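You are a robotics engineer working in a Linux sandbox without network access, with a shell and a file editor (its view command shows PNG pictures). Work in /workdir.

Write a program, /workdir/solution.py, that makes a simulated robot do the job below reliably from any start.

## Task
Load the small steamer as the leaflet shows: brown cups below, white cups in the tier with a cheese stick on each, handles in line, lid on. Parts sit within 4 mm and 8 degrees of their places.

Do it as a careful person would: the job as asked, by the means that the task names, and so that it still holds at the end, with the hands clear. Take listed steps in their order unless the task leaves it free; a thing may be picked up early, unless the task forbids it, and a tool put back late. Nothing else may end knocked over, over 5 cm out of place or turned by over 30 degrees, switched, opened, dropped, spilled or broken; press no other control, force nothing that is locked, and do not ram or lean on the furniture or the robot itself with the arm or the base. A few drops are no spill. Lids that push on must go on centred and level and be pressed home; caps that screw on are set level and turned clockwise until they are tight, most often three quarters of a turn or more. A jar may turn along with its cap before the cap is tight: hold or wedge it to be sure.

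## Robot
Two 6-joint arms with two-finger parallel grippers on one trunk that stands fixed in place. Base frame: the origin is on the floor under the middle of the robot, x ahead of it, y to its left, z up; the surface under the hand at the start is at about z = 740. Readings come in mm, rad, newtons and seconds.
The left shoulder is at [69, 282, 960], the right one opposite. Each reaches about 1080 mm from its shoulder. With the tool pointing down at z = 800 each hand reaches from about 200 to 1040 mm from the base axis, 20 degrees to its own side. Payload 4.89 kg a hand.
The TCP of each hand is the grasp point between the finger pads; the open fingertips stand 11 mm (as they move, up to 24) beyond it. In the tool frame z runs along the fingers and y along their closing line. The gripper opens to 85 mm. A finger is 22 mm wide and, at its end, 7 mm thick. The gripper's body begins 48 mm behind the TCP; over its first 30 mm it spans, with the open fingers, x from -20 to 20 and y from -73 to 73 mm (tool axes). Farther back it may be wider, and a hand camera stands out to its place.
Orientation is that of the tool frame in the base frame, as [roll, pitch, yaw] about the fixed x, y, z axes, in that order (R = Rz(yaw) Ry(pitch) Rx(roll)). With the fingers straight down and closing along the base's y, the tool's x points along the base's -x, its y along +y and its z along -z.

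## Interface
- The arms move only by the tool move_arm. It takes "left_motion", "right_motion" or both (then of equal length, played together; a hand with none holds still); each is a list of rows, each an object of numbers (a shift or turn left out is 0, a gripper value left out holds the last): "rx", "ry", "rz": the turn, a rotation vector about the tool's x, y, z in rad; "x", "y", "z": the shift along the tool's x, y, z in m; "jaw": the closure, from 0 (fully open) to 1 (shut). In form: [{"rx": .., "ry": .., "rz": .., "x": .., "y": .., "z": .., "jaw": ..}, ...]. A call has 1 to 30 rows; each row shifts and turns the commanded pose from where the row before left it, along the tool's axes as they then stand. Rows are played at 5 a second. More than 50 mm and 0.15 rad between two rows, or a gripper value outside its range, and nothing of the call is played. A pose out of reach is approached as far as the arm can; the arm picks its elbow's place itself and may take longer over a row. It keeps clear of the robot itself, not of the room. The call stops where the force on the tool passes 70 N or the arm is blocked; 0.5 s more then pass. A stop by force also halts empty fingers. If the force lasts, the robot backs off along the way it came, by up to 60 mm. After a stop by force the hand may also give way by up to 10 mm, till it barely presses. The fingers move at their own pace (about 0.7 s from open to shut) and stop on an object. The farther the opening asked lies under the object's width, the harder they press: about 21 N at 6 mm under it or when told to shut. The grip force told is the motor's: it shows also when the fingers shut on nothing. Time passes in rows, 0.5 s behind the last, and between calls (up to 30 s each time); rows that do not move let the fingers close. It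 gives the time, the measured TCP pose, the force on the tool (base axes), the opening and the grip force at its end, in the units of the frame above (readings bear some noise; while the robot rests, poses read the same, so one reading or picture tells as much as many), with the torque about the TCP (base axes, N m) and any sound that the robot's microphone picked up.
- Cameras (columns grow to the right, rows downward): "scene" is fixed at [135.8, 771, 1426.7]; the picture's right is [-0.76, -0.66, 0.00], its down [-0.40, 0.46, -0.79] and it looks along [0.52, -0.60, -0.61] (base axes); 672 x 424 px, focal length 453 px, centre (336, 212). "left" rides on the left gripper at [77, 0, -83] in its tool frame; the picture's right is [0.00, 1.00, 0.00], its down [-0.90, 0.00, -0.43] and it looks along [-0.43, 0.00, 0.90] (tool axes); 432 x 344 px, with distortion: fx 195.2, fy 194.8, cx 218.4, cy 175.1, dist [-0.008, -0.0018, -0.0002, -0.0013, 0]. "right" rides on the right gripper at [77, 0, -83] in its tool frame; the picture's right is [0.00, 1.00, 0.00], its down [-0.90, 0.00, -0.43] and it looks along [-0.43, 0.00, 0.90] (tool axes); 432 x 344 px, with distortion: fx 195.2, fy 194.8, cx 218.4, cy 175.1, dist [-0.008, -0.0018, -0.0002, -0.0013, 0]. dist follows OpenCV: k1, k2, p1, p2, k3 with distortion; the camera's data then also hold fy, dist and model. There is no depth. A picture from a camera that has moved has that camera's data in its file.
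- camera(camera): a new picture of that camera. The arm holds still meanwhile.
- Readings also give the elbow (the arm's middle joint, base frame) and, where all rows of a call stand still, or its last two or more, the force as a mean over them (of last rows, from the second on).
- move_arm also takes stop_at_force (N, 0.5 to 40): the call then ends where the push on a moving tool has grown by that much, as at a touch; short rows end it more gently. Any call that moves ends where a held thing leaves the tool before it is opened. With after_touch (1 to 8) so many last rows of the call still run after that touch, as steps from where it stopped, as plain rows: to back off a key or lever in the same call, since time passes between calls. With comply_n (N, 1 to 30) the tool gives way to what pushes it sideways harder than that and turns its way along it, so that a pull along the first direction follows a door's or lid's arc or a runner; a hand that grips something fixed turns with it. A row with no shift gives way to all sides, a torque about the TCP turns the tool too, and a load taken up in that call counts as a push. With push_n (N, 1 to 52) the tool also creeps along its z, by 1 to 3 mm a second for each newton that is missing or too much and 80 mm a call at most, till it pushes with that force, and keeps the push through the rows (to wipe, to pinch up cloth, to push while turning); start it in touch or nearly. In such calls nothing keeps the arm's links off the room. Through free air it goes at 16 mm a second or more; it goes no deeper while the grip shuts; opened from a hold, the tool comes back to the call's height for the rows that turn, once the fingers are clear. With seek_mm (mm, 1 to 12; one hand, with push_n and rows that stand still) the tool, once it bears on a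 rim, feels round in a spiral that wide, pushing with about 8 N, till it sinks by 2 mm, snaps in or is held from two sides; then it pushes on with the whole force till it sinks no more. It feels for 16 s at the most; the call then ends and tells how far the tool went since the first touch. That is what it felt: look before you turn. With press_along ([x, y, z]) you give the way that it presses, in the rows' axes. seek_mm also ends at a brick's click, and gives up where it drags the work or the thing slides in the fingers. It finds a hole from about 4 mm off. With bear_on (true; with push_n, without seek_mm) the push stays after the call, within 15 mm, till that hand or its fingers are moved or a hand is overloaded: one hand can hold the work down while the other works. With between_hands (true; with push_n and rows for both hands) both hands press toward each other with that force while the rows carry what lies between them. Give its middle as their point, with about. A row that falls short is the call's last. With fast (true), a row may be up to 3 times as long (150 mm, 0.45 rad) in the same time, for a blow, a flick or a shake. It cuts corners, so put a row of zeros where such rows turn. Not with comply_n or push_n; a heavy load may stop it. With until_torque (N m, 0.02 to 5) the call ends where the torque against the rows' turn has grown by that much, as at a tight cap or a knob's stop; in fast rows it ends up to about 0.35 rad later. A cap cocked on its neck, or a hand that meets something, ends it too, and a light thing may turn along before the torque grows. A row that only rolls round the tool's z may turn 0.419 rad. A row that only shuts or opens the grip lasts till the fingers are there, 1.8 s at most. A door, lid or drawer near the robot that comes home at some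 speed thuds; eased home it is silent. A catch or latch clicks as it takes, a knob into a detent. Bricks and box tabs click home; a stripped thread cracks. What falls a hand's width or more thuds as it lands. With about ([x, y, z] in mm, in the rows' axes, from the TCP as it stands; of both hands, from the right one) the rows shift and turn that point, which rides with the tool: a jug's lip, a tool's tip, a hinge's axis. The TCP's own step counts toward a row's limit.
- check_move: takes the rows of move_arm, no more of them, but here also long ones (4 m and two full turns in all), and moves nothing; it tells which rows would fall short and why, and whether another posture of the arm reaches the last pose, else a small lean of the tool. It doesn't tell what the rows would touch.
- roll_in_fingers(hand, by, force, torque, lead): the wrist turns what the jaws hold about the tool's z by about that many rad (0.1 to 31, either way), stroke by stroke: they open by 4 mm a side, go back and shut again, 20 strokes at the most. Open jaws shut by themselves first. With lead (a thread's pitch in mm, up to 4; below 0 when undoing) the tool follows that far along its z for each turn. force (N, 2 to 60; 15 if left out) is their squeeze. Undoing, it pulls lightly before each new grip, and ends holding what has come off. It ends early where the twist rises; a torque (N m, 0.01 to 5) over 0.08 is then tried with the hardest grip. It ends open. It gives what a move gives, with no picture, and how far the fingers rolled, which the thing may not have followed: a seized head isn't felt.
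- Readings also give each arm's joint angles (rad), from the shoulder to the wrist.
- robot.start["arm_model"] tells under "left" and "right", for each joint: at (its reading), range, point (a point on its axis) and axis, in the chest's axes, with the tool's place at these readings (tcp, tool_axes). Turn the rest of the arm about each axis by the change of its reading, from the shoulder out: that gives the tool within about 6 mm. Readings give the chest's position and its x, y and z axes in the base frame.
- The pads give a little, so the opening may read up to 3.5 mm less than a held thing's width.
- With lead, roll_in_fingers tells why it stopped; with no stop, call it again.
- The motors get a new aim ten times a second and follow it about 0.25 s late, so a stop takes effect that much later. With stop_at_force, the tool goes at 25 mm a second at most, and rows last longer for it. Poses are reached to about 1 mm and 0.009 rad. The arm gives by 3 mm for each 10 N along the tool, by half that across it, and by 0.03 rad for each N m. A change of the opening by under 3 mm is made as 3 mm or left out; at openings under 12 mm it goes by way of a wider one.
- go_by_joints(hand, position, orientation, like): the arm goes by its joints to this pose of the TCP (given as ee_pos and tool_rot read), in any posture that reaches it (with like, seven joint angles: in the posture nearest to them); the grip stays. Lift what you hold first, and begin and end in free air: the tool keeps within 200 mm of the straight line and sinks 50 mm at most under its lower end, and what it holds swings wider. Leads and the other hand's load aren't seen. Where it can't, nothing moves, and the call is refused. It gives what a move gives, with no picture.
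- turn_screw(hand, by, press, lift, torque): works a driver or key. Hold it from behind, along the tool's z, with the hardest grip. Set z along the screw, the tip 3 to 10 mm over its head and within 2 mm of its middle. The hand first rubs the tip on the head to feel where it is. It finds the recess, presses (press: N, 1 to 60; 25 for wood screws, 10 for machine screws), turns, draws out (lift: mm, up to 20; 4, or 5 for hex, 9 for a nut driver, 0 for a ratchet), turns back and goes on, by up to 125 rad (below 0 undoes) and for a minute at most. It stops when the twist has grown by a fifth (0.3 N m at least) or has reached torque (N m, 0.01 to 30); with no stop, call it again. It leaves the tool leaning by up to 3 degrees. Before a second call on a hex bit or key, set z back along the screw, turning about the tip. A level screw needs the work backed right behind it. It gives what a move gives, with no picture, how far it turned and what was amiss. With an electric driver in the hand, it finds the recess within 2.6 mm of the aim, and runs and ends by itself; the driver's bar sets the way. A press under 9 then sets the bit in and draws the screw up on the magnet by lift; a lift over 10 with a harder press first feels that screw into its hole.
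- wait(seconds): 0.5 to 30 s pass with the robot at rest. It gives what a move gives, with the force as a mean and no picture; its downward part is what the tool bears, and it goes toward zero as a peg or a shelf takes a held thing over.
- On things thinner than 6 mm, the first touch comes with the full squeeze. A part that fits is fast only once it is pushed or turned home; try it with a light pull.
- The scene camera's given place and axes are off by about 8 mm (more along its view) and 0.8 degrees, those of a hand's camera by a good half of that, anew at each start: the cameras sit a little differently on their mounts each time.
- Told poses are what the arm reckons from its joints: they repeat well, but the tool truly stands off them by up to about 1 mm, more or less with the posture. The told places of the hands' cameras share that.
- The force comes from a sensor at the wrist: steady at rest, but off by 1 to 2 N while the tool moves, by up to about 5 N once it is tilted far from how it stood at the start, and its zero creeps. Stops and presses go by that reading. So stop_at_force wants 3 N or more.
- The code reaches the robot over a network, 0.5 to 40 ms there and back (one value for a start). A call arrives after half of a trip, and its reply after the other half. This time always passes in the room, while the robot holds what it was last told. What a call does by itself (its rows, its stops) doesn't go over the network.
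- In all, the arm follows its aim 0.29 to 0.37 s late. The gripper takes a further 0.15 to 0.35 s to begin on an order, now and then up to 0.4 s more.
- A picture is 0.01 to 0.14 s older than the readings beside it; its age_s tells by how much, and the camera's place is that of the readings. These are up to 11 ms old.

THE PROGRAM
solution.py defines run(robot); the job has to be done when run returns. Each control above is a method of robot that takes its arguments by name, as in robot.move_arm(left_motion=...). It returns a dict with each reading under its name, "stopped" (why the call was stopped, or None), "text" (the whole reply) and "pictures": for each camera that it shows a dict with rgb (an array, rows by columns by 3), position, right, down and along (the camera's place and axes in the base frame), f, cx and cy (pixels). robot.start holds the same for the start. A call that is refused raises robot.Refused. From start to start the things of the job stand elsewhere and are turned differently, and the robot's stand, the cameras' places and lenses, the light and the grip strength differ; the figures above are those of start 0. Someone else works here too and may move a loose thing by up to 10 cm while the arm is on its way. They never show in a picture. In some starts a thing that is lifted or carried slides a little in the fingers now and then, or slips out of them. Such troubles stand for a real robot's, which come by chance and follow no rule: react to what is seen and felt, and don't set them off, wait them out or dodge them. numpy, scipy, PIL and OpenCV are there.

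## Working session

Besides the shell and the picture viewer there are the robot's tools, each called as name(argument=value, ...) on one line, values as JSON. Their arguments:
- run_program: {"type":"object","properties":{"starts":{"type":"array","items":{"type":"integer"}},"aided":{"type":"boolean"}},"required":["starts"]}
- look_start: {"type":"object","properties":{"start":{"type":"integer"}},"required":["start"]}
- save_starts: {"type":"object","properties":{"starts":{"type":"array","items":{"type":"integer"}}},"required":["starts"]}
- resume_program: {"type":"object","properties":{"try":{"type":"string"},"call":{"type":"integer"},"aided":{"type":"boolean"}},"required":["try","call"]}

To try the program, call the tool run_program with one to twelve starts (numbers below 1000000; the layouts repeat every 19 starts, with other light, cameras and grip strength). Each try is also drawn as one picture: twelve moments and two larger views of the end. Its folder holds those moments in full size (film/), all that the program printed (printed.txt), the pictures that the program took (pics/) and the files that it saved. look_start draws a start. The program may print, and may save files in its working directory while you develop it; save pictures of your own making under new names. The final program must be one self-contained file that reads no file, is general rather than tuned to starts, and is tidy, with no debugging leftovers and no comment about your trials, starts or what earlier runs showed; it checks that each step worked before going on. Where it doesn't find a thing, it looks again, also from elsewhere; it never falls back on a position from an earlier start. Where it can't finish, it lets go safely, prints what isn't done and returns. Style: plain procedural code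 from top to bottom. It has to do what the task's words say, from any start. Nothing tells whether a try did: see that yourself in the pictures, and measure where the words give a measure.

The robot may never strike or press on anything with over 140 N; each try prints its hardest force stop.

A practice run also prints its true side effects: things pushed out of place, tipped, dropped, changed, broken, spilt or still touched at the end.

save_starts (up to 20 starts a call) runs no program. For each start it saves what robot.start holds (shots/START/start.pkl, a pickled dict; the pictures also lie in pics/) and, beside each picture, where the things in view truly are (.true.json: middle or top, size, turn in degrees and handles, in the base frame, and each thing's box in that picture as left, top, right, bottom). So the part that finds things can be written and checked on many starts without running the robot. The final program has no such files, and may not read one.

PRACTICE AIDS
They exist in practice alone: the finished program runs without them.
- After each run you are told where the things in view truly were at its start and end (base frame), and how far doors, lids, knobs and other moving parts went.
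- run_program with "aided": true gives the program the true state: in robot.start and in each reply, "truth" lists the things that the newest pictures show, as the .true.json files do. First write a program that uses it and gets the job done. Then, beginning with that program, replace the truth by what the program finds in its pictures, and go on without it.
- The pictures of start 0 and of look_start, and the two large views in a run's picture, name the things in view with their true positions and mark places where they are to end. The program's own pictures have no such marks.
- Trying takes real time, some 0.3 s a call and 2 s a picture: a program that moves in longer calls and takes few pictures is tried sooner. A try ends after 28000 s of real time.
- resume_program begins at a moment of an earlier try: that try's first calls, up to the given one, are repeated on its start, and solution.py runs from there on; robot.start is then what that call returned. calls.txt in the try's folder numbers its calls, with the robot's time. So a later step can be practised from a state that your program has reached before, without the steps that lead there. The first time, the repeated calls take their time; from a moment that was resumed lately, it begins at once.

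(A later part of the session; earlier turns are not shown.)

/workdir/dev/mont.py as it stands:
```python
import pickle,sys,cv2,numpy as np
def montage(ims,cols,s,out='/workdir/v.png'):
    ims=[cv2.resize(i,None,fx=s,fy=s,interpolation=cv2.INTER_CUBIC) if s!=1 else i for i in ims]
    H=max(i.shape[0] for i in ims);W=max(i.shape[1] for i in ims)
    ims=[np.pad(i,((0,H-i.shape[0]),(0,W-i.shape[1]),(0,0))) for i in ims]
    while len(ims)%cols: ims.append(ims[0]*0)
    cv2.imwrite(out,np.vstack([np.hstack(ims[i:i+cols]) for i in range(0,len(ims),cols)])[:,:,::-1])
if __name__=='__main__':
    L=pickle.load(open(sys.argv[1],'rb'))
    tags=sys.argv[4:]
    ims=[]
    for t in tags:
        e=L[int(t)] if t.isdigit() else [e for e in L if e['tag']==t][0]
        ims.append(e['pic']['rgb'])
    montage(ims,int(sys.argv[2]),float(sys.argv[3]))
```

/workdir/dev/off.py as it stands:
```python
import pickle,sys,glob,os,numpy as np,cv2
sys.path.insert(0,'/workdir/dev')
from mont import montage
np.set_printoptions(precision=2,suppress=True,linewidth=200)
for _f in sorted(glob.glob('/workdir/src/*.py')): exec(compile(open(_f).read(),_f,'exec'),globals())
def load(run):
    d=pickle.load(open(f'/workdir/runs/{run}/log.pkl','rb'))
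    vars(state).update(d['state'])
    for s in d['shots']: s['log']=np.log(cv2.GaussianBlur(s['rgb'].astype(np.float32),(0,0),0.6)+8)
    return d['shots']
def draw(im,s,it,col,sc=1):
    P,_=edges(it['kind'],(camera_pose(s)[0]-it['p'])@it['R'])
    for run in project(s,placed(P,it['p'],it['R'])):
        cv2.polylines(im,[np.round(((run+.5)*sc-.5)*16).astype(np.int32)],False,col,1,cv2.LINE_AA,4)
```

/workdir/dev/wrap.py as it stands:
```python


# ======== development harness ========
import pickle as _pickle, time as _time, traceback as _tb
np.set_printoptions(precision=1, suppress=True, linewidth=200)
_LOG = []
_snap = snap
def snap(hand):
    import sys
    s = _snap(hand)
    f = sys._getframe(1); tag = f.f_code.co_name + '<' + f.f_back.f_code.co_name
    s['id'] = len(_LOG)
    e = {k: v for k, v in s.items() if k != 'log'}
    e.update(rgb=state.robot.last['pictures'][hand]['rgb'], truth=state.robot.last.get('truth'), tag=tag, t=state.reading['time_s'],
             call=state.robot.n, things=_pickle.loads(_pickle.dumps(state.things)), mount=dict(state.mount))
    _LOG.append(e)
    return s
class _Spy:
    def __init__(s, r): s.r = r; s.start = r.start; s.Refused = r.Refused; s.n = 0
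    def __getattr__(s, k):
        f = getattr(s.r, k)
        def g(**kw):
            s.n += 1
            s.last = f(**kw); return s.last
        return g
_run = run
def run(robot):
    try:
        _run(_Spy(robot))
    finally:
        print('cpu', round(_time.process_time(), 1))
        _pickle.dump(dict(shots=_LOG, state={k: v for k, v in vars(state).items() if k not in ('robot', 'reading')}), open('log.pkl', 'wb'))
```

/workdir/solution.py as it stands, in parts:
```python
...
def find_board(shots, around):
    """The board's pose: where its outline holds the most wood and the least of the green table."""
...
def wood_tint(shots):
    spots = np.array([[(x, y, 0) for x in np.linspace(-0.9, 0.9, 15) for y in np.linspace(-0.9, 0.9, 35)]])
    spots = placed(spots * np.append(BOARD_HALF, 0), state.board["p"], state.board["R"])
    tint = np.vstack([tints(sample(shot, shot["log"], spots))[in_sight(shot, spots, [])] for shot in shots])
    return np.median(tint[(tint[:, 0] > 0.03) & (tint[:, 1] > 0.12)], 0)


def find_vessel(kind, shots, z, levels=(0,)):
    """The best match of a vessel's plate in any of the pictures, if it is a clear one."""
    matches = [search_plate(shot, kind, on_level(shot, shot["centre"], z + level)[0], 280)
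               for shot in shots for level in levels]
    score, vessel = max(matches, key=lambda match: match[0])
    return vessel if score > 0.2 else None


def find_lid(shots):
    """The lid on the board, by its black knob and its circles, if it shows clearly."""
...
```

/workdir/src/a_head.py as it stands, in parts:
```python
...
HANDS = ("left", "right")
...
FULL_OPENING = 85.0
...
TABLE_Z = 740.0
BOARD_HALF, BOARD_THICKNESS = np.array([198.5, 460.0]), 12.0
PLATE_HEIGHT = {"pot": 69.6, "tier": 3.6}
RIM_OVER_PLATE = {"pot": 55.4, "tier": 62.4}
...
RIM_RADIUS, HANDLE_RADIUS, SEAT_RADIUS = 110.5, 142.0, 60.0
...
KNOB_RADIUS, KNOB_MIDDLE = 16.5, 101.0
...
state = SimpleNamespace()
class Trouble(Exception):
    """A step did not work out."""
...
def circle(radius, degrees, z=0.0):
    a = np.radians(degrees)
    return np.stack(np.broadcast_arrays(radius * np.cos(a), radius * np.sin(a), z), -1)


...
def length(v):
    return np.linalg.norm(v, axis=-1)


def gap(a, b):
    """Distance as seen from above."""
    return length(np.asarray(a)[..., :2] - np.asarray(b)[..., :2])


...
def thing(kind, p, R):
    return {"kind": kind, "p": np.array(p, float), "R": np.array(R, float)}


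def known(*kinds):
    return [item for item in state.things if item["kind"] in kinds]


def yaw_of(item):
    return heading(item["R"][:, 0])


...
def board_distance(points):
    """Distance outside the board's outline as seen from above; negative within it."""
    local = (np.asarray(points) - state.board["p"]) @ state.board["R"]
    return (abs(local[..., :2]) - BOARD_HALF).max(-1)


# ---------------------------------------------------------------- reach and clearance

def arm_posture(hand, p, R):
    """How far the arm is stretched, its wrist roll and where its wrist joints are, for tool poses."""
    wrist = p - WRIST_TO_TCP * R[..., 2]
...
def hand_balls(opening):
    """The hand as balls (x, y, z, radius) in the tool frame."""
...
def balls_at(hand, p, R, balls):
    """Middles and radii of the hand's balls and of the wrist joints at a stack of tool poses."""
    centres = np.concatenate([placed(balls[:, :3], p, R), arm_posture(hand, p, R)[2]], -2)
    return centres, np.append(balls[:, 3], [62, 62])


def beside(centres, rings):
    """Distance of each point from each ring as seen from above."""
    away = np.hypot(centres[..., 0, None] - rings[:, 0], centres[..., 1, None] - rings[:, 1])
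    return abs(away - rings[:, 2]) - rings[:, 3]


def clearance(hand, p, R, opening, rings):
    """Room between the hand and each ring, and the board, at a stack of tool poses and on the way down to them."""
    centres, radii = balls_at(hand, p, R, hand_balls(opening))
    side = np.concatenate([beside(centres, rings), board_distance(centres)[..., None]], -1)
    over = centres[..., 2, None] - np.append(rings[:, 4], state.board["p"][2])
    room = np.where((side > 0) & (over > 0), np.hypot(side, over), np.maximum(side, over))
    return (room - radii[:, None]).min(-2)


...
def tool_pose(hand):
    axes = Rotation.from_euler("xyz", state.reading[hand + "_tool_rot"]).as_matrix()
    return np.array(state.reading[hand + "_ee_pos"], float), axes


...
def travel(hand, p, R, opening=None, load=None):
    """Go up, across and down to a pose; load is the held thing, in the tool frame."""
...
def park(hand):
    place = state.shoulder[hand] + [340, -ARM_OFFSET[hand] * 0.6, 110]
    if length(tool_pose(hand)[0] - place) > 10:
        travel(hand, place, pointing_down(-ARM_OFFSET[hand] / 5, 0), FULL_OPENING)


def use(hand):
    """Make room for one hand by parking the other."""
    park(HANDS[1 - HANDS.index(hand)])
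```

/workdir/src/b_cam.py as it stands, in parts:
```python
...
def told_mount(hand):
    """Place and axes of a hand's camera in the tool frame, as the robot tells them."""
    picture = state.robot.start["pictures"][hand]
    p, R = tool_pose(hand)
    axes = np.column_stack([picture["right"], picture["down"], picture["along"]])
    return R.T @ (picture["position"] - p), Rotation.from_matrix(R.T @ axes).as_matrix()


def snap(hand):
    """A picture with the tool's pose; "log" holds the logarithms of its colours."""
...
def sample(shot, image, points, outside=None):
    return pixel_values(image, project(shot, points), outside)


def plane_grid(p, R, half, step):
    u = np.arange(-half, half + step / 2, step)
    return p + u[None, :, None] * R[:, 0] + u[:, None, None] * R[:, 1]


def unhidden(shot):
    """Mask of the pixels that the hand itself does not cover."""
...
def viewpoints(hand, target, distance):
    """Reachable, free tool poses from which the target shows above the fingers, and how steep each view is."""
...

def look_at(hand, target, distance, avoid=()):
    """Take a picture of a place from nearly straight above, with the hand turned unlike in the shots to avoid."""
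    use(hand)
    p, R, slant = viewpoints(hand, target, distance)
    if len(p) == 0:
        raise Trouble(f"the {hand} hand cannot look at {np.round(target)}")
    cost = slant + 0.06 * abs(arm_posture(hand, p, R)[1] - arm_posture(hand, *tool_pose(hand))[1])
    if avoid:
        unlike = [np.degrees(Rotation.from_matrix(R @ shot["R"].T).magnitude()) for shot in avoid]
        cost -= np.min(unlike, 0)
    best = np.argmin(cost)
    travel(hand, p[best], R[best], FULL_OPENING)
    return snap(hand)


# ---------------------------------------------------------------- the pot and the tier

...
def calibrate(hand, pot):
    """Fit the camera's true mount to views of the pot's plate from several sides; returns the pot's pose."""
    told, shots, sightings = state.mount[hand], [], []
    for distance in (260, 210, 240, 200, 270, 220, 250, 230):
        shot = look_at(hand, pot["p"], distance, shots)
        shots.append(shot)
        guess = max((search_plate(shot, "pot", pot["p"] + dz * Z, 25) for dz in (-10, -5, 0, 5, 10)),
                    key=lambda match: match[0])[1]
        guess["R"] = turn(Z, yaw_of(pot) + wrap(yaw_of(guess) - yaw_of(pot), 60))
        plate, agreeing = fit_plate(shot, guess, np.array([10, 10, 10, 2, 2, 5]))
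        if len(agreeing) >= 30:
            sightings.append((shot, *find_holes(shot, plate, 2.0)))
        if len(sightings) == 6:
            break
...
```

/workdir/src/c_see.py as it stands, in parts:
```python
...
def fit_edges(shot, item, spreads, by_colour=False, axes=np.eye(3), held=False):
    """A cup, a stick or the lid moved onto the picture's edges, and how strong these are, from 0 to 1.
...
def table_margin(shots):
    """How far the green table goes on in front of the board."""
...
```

```bash
cd /workdir && python3 - <<'E'
import re
p='src/a_head.py'; s=open(p).read()
s=s.replace('''    """Room between the hand and each ring, and the board, at a stack of tool poses and on the way down to them."""
    centres, radii = balls_at(hand, p, R, hand_balls(opening))
    side = np.concatenate([beside(centres, rings), board_distance(centres)[..., None]], -1)
    over = centres[..., 2, None] - np.append(rings[:, 4], state.board["p"][2])
    room = np.where((side > 0) & (over > 0), np.hypot(side, over), np.maximum(side, over))
''','''    """Room from the hand to each ring, the board and the leaflet, at a stack of tool poses and on the way down."""
    centres, radii = balls_at(hand, p, R, hand_balls(opening))
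    side = np.concatenate([beside(centres, rings), np.stack([board_distance(centres), leaflet_distance(centres)], -1)], -1)
    over = centres[..., 2, None] - np.append(rings[:, 4], [state.board["p"][2], state.table + LEAFLET_HEIGHT])
    room = np.where((side > 0) & (over > 0), np.hypot(side, over), np.maximum(side, over))
''')
s=s.replace('''

# ---------------------------------------------------------------- reach and clearance
''','''

def leaflet_distance(points):
    """Distance in front of the plane in which the leaflet leans behind the board."""
    local = (np.asarray(points) - state.board["p"]) @ state.board["R"]
    return BOARD_HALF[0] + 30 + 0.25 * local[..., 2] - local[..., 0]


# ---------------------------------------------------------------- reach and clearance
''')
s=s.replace('''PLATE_HEIGHT = {''','''LEAFLET_HEIGHT = 290.0
PLATE_HEIGHT = {''',1)
open(p,'w').write(s)

p='src/b_cam.py'; s=open(p).read()
old=s[s.index('def look_at'):s.index('# ---------------------------------------------------------------- the pot and the tier')]
new='''def look_at(hand, target, distance, unlike=()):
    """Take a picture of a place from nearly straight above, or with the hand turned and tilted unlike in other shots."""
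    use(hand)
    p, R, slant = viewpoints(hand, target, distance)
    if len(p) == 0:
        raise Trouble(f"the {hand} hand cannot look at {np.round(target)}")
    cost = slant + 0.06 * abs(arm_posture(hand, p, R)[1] - arm_posture(hand, *tool_pose(hand))[1])
    if unlike:
        differences = [length((R - shot["R"])[..., 0]) + 2.5 * length((R - shot["R"])[..., 2]) for shot in unlike]
        cost = np.maximum(slant - 28, 0) / 5 - np.min(differences, 0)
    best = np.argmin(cost)
    travel(hand, p[best], R[best], FULL_OPENING)
    return snap(hand)


'''
s=s.replace(old,new)
s=s.replace('''    for distance in (260, 210, 240, 200, 270, 220, 250, 230):
        shot = look_at(hand, pot["p"], distance, shots)
''','''    for number, distance in enumerate((260, 220, 250, 210, 270, 220, 250, 230, 240)):
        shot = look_at(hand, pot["p"] + circle(40, 137 * number), distance, shots)
''')
open(p,'w').write(s)
E
cat > dev/x7.py <<'E'


def run(robot):
    state.robot, state.reading = robot, robot.start
    state.shoulder = {h: np.add(robot.start["arm_model"][h]["point"][0], robot.start["chest position"]) for h in HANDS}
    state.mount = {h: told_mount(h) for h in HANDS}
    state.table = TABLE_Z
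    state.board = thing("board", [750, 0, TABLE_Z + BOARD_THICKNESS], np.eye(3))
    state.things = []
    shots = [look_at(h, np.array([800.0, y, 752]), 400) for h, y in (("left", 170), ("right", -170))]
    pot = find_vessel("pot", shots, 752 + PLATE_HEIGHT["pot"], (-16, -8, 0, 8, 16))
    state.things.append(pot)
    state.board = find_board(shots, np.append(pot["p"][:2] - [66, 0], 752))
    for hand in ("right", "left"):
        pot.update(calibrate(hand, pot))
        print(hand, pot["p"], round(yaw_of(pot),1), state.mount[hand][0])
    for along in (345, 115, -115, -345):
        place = state.board["p"] + state.board["R"] @ [-100, along, 0]
        shots.append(look_at("left" if along > 0 else "right", place, 350))
    state.board = find_board(shots, state.board["p"])
    state.margin = table_margin(shots)
    state.wood = {h: wood_tint([s for s in shots if s["hand"] == h]) for h in HANDS}
    tier = find_vessel("tier", shots[:4], 752 + PLATE_HEIGHT["tier"]); state.things.append(tier)
    lid = find_lid(shots); state.things.append(lid)
    park("right")
E
cat src/*.py dev/x7.py dev/wrap.py > solution.py
```

```text
(no output)
```

run_program(starts=[6,8,9,12], aided=true)

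```text
start 6: the program ran to its end; ended at 117 s after 47 calls; force stops 0; side effects: none; picture: runs/009_start6/film.png
truly, at the start (base frame, mm): small steamer pot middle [876.0, -22.0, 814.0], turned -90.0 degrees; small steamer tier middle [879.0, 293.0, 785.0], turned -68.0 degrees; small steamer lid middle [936.0, -316.0, 806.0], turned -86.0 degrees; brown batter cup middle [651.0, 223.0, 767.0], turned -90.0 degrees; white batter cup middle [712.0, -181.0, 767.0], turned -135.0 degrees; cheese stick middle [690.0, 147.0, 757.0], turned 65.0 degrees; brown batter cup middle [651.0, 303.0, 767.0], turned -90.0 degrees; white batter cup middle [581.0, -346.0, 761.0], turned 90.0 degrees; cheese stick middle [645.0, 160.0, 757.0], turned -142.0 degrees; brown batter cup middle [651.0, 383.0, 767.0], turned -90.0 degrees; white batter cup middle [665.0, -430.0, 767.0], turned -86.0 degrees; cheese stick middle [732.0, -25.0, 757.0], turned 97.0 degrees; brown batter cup middle [729.0, 223.0, 767.0], turned -90.0 degrees; white batter cup middle [612.0, -142.0, 767.0], turned 132.0 degrees; cheese stick middle [788.0, -324.0, 757.0], turned 108.0 degrees; brown batter cup middle [729.0, 303.0, 767.0], turned -90.0 degrees
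truly, at the end (base frame, mm): small steamer pot middle [876.0, -22.0, 814.0], turned -90.0 degrees; small steamer tier middle [879.0, 293.0, 785.0], turned -68.0 degrees; small steamer lid middle [936.0, -316.0, 806.0], turned -86.0 degrees; brown batter cup middle [651.0, 223.0, 767.0], turned -90.0 degrees; white batter cup middle [712.0, -181.0, 767.0], turned -135.0 degrees; cheese stick middle [690.0, 147.0, 757.0], turned 65.0 degrees; brown batter cup middle [651.0, 303.0, 767.0], turned -90.0 degrees; white batter cup middle [581.0, -346.0, 761.0], turned 90.0 degrees; cheese stick middle [645.0, 160.0, 757.0], turned -142.0 degrees; brown batter cup middle [651.0, 383.0, 767.0], turned -90.0 degrees; white batter cup middle [665.0, -430.0, 767.0], turned -86.0 degrees; cheese stick middle [732.0, -25.0, 757.0], turned 97.0 degrees; brown batter cup middle [729.0, 223.0, 767.0], turned -90.0 degrees; white batter cup middle [612.0, -142.0, 767.0], turned 132.0 degrees; cheese stick middle [788.0, -324.0, 757.0], turned 108.0 degrees; brown batter cup middle [729.0, 303.0, 767.0], turned -90.0 degrees
right [876.  -21.4 822.2] 89.9 [ 79.9  -1.9 -87.1]
left [876.  -21.5 822.3] 90.0 [ 75.2   2.  -76.4]
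cpu 7.8

start 8: the program ran to its end; ended at 113 s after 43 calls; force stops 0; side effects: none; picture: runs/009_start8/film.png
truly, at the start (base frame, mm): small steamer pot middle [776.0, 78.0, 814.0], turned -90.0 degrees; small steamer tier middle [779.0, 393.0, 785.0], turned -68.0 degrees; small steamer lid middle [776.0, -248.0, 806.0], turned -178.0 degrees; brown batter cup middle [551.0, 323.0, 767.0], turned -90.0 degrees; white batter cup middle [515.0, 46.0, 767.0], turned 60.0 degrees; cheese stick middle [561.0, 174.0, 757.0], turned -41.0 degrees; brown batter cup middle [551.0, 403.0, 767.0], turned -90.0 degrees; white batter cup middle [551.0, -247.0, 767.0], turned -90.0 degrees; cheese stick middle [555.0, 273.0, 757.0], turned -130.0 degrees; brown batter cup middle [551.0, 483.0, 767.0], turned -90.0 degrees; white batter cup middle [515.0, -51.0, 767.0], turned 47.0 degrees; cheese stick middle [576.0, -26.0, 757.0], turned -118.0 degrees; brown batter cup middle [629.0, 323.0, 767.0], turned -90.0 degrees; white batter cup middle [591.0, -160.0, 767.0], turned 165.0 degrees; cheese stick middle [609.0, 52.0, 757.0], turned 172.0 degrees; brown batter cup middle [629.0, 403.0, 767.0], turned -90.0 degrees
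truly, at the end (base frame, mm): small steamer pot middle [776.0, 78.0, 814.0], turned -90.0 degrees; small steamer tier middle [779.0, 393.0, 785.0], turned -68.0 degrees; small steamer lid middle [776.0, -248.0, 806.0], turned -178.0 degrees; brown batter cup middle [551.0, 323.0, 767.0], turned -90.0 degrees; white batter cup middle [515.0, 46.0, 767.0], turned 60.0 degrees; cheese stick middle [561.0, 174.0, 757.0], turned -41.0 degrees; brown batter cup middle [551.0, 403.0, 767.0], turned -90.0 degrees; white batter cup middle [551.0, -247.0, 767.0], turned -90.0 degrees; cheese stick middle [555.0, 273.0, 757.0], turned -130.0 degrees; brown batter cup middle [551.0, 483.0, 767.0], turned -90.0 degrees; white batter cup middle [515.0, -51.0, 767.0], turned 47.0 degrees; cheese stick middle [576.0, -26.0, 757.0], turned -118.0 degrees; brown batter cup middle [629.0, 323.0, 767.0], turned -90.0 degrees; white batter cup middle [591.0, -160.0, 767.0], turned 165.0 degrees; cheese stick middle [609.0, 52.0, 757.0], turned 172.0 degrees; brown batter cup middle [629.0, 403.0, 767.0], turned -90.0 degrees
right [775.6  78.4 822.2] 89.8 [ 74.9   3.2 -77.9]
left [776.1  77.7 821. ] 90.0 [ 76.2  -2.4 -87.9]
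cpu 8.0

start 9: the program ran to its end; ended at 123 s after 48 calls; force stops 0; side effects: none; picture: runs/009_start9/film.png
truly, at the start (base frame, mm): small steamer pot middle [926.0, 78.0, 814.0], turned -90.0 degrees; small steamer tier middle [929.0, 393.0, 785.0], turned -68.0 degrees; small steamer lid middle [929.0, -227.0, 806.0], turned -90.0 degrees; brown batter cup middle [704.0, 276.0, 767.0], turned 61.0 degrees; white batter cup middle [701.0, -167.0, 767.0], turned -90.0 degrees; cheese stick middle [723.0, 203.0, 757.0], turned -86.0 degrees; brown batter cup middle [683.0, 396.0, 767.0], turned 51.0 degrees; white batter cup middle [701.0, -247.0, 767.0], turned -90.0 degrees; cheese stick middle [761.0, 172.0, 757.0], turned 29.0 degrees; brown batter cup middle [701.0, 483.0, 767.0], turned -90.0 degrees; white batter cup middle [683.0, -343.0, 767.0], turned 56.0 degrees; cheese stick middle [780.0, -4.0, 757.0], turned 124.0 degrees; brown batter cup middle [779.0, 323.0, 767.0], turned -90.0 degrees; white batter cup middle [779.0, -167.0, 767.0], turned -90.0 degrees; cheese stick middle [778.0, -96.0, 757.0], turned 83.0 degrees; brown batter cup middle [760.0, 78.0, 767.0], turned 176.0 degrees
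truly, at the end (base frame, mm): small steamer pot middle [926.0, 78.0, 814.0], turned -90.0 degrees; small steamer tier middle [929.0, 393.0, 785.0], turned -68.0 degrees; small steamer lid middle [929.0, -227.0, 806.0], turned -90.0 degrees; brown batter cup middle [704.0, 276.0, 767.0], turned 61.0 degrees; white batter cup middle [701.0, -167.0, 767.0], turned -90.0 degrees; cheese stick middle [723.0, 203.0, 757.0], turned -86.0 degrees; brown batter cup middle [683.0, 396.0, 767.0], turned 51.0 degrees; white batter cup middle [701.0, -247.0, 767.0], turned -90.0 degrees; cheese stick middle [761.0, 172.0, 757.0], turned 29.0 degrees; brown batter cup middle [701.0, 483.0, 767.0], turned -90.0 degrees; white batter cup middle [683.0, -343.0, 767.0], turned 56.0 degrees; cheese stick middle [780.0, -4.0, 757.0], turned 124.0 degrees; brown batter cup middle [779.0, 323.0, 767.0], turned -90.0 degrees; white batter cup middle [779.0, -167.0, 767.0], turned -90.0 degrees; cheese stick middle [778.0, -96.0, 757.0], turned 83.0 degrees; brown batter cup middle [760.0, 78.0, 767.0], turned 176.0 degrees
right [926.8  78.  820.4] 89.9 [ 74.9  -1.  -76.6]
left [926.5  77.7 822.3] 90.1 [ 69.4   4.7 -65.8]
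cpu 8.1

start 12: the program crashed; ended at 95 s after 42 calls; force stops 0; side effects: none; picture: runs/009_start12/film.png
truly, at the start (base frame, mm): small steamer pot middle [822.0, -64.0, 814.0], turned -89.0 degrees; small steamer tier middle [821.0, 251.0, 785.0], turned -67.0 degrees; small steamer lid middle [886.0, -349.0, 806.0], turned -7.0 degrees; brown batter cup middle [594.0, 178.0, 767.0], turned -89.0 degrees; white batter cup middle [591.0, -322.0, 767.0], turned -33.0 degrees; cheese stick middle [593.0, 77.0, 757.0], turned 10.0 degrees; brown batter cup middle [566.0, 257.0, 767.0], turned 82.0 degrees; white batter cup middle [654.0, -238.0, 767.0], turned 41.0 degrees; cheese stick middle [642.0, -16.0, 757.0], turned 173.0 degrees; brown batter cup middle [592.0, 338.0, 767.0], turned -89.0 degrees; white batter cup middle [580.0, -476.0, 767.0], turned -134.0 degrees; cheese stick middle [581.0, -231.0, 757.0], turned 45.0 degrees; brown batter cup middle [672.0, 179.0, 767.0], turned -89.0 degrees; white batter cup middle [678.0, -311.0, 767.0], turned -89.0 degrees; cheese stick middle [590.0, -390.0, 757.0], turned 154.0 degrees; brown batter cup middle [671.0, 259.0, 767.0], turned -89.0 degrees
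truly, at the end (base frame, mm): small steamer pot middle [822.0, -64.0, 814.0], turned -89.0 degrees; small steamer tier middle [821.0, 251.0, 785.0], turned -67.0 degrees; small steamer lid middle [886.0, -349.0, 806.0], turned -7.0 degrees; brown batter cup middle [594.0, 178.0, 767.0], turned -89.0 degrees; white batter cup middle [591.0, -322.0, 767.0], turned -33.0 degrees; cheese stick middle [593.0, 77.0, 757.0], turned 10.0 degrees; brown batter cup middle [566.0, 257.0, 767.0], turned 82.0 degrees; white batter cup middle [654.0, -238.0, 767.0], turned 41.0 degrees; cheese stick middle [642.0, -16.0, 757.0], turned 173.0 degrees; brown batter cup middle [592.0, 338.0, 767.0], turned -89.0 degrees; white batter cup middle [580.0, -476.0, 767.0], turned -134.0 degrees; cheese stick middle [581.0, -231.0, 757.0], turned 45.0 degrees; brown batter cup middle [672.0, 179.0, 767.0], turned -89.0 degrees; white batter cup middle [678.0, -311.0, 767.0], turned -89.0 degrees; cheese stick middle [590.0, -390.0, 757.0], turned 154.0 degrees; brown batter cup middle [671.0, 259.0, 767.0], turned -89.0 degrees
right [822.4 -64.  823.1] 90.5 [ 81.4  -0.2 -92.4]
left [822.1 -64.3 821.4] 90.5 [ 77.6   2.2 -81.7]
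cpu 7.9
Traceback (most recent call last):
  File "solution.py", line 954, in run
    _run(_Spy(robot))
    ~~~~^^^^^^^^^^^^^
  File "solution.py", line 925, in run
    park("right")
    ~~~~^^^^^^^^^
  File "solution.py", line 309, in park
    travel(hand, place, pointing_down(-ARM_OFFSET[hand] / 5, 0), FULL_OPENING)
    ~~~~~~^^^^^^^^^^^^^^^^^^^^^^^^^^^^^^^^^^^^^^^^^^^^^^^^^^^^^^^^^^^^^^^^^^^^
  File "solution.py", line 286, in travel
    rings = obstacles()
  File "solution.py", line 189, in obstacles
    rings += outline(item)
             ~~~~~~~^^^^^^
  File "solution.py", line 168, in outline
    kind, p, R = item["kind"], item["p"], item["R"]
                 ~~~~^^^^^^^^
TypeError: 'NoneType' object is not subscriptable
```

```bash
cd /workdir && cat > t14.py <<'E'
exec(open('/workdir/dev/off.py').read())
S=load('009_start12')
print([t and t['kind'] for t in state.things],len(S))
montage([S[i]['rgb'] for i in (0,1,2,3,4,5,14,15,16,17)],4,1)
E
python3 t14.py
```

```text
['pot', 'tier', None] 18
```

View /workdir/v.png

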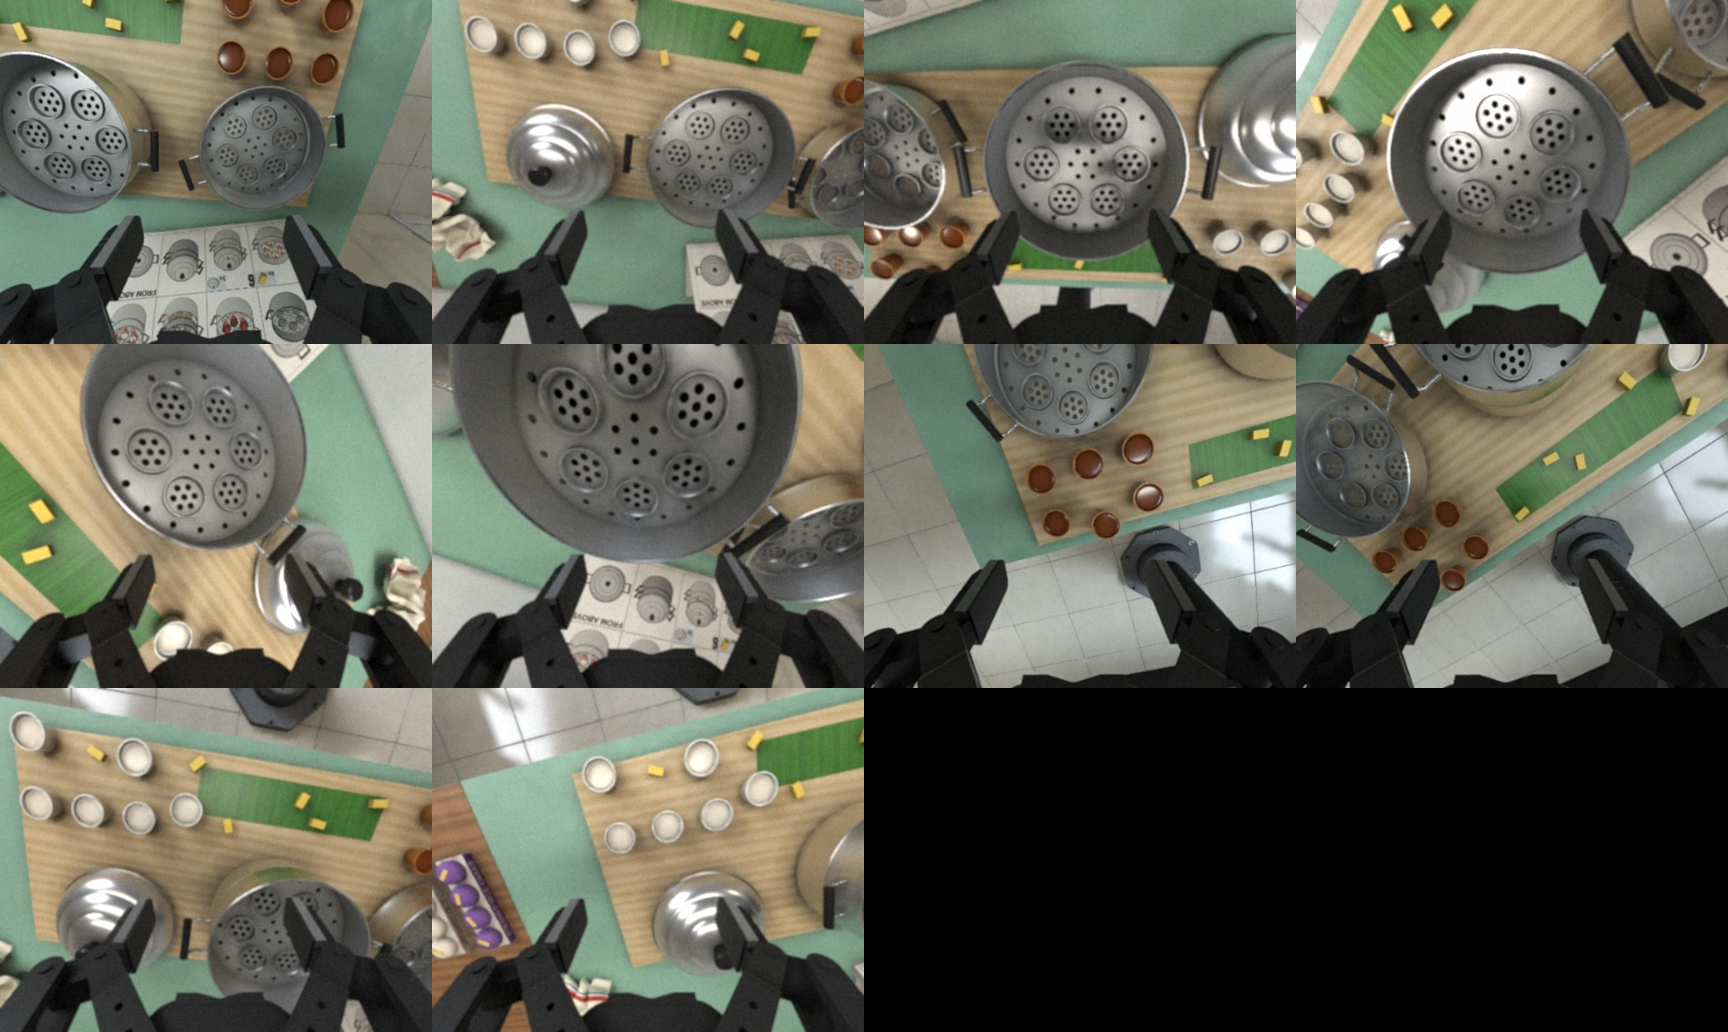

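```bash
cd /workdir && cat > t14.py <<'E'
exec(open('/workdir/dev/off.py').read())
for run in ('009_start12','009_start6','009_start8','009_start9','008_start5','008_start3','008_start10'):
  S=load(run); state.things=[t for t in state.things if t and t['kind']!='lid']
  tr=[t for s in S for t in s['truth'] if 'lid' in t['name']][0]['centre']
  out=[]
  for i in (1,16,17):
        shot=S[i]
        grid = plane_grid(state.board["p"] + KNOB_MIDDLE * Z, np.eye(3), 520, 3.0)
        light = sample(shot, shot["log"], grid).mean(-1)
        dark = cv2.GaussianBlur(light, (0, 0), 9) - cv2.GaussianBlur(light, (0, 0), 3)
        dark *= cv2.erode(sample(shot, unhidden(shot), grid, 0), np.ones((9, 9))) * (board_distance(grid) < 0)
        for vessel in known("pot", "tier"):
            dark *= gap(grid, vessel["p"]) > 1.8 * RIM_RADIUS
        for _ in range(3):
            knob = grid[np.unravel_index(dark.argmax(), dark.shape)]
            it,st=fit_edges(shot, thing("lid", knob - KNOB_MIDDLE * Z, np.eye(3)), [4, 4, 0, 0, 0, 0])
            out.append(f"{i}:d{dark.max():.2f} s{st:.2f} e{gap(it['p'],tr):.0f}")
            dark *= gap(grid, knob) > 40
  print(run,' | '.join(out))
E
python3 t14.py
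```

```text
009_start12 1:d0.73 s0.31 e1 | 1:d0.41 s0.14 e185 | 1:d0.37 s0.18 e162 | 16:d0.39 s0.13 e217 | 16:d0.37 s0.13 e279 | 16:d0.36 s0.14 e425 | 17:d0.32 s0.14 e276 | 17:d0.23 s0.14 e274 | 17:d0.23 s0.16 e302
009_start6 1:d0.67 s0.40 e2 | 1:d0.40 s0.22 e158 | 1:d0.35 s0.17 e242 | 16:d0.43 s0.12 e315 | 16:d0.41 s0.14 e212 | 16:d0.41 s0.14 e253 | 17:d0.62 s0.38 e1 | 17:d0.36 s0.13 e307 | 17:d0.32 s0.12 e291
009_start8 1:d0.45 s0.40 e2 | 1:d0.25 s0.08 e83 | 1:d0.25 s0.15 e120 | 16:d0.79 s0.36 e2 | 16:d0.37 s0.25 e508 | 16:d0.36 s0.18 e273 | 17:d0.76 s0.34 e1 | 17:d0.35 s0.17 e251 | 17:d0.29 s0.13 e294
009_start9 1:d0.75 s0.47 e2 | 1:d0.23 s0.24 e162 | 1:d0.23 s0.19 e224 | 16:d0.73 s0.41 e3 | 16:d0.52 s0.23 e477 | 16:d0.50 s0.32 e488 | 17:d0.76 s0.45 e3 | 17:d0.34 s0.18 e264 | 17:d0.24 s0.21 e217
008_start5 1:d0.71 s0.43 e2 | 1:d0.36 s0.17 e159 | 1:d0.35 s0.16 e162 | 16:d0.43 s0.24 e472 | 16:d0.40 s0.12 e178 | 16:d0.40 s0.30 e476 | 17:d0.61 s0.50 e4 | 17:d0.33 s0.14 e274 | 17:d0.26 s0.18 e285
008_start3 1:d0.46 s0.46 e2 | 1:d0.38 s0.17 e122 | 1:d0.27 s0.18 e107 | 16:d0.81 s0.47 e4 | 16:d0.51 s0.15 e438 | 16:d0.51 s0.22 e482 | 17:d0.69 s0.49 e3 | 17:d0.40 s0.18 e248 | 17:d0.35 s0.10 e270
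008_start10 1:d0.73 s0.58 e1 | 1:d0.30 s0.17 e86 | 1:d0.30 s0.23 e401 | 16:d0.73 s0.52 e1 | 16:d0.55 s0.22 e497 | 16:d0.42 s0.28 e497 | 17:d0.74 s0.53 e0 | 17:d0.28 s0.20 e217 | 17:d0.22 s0.16 e243
```

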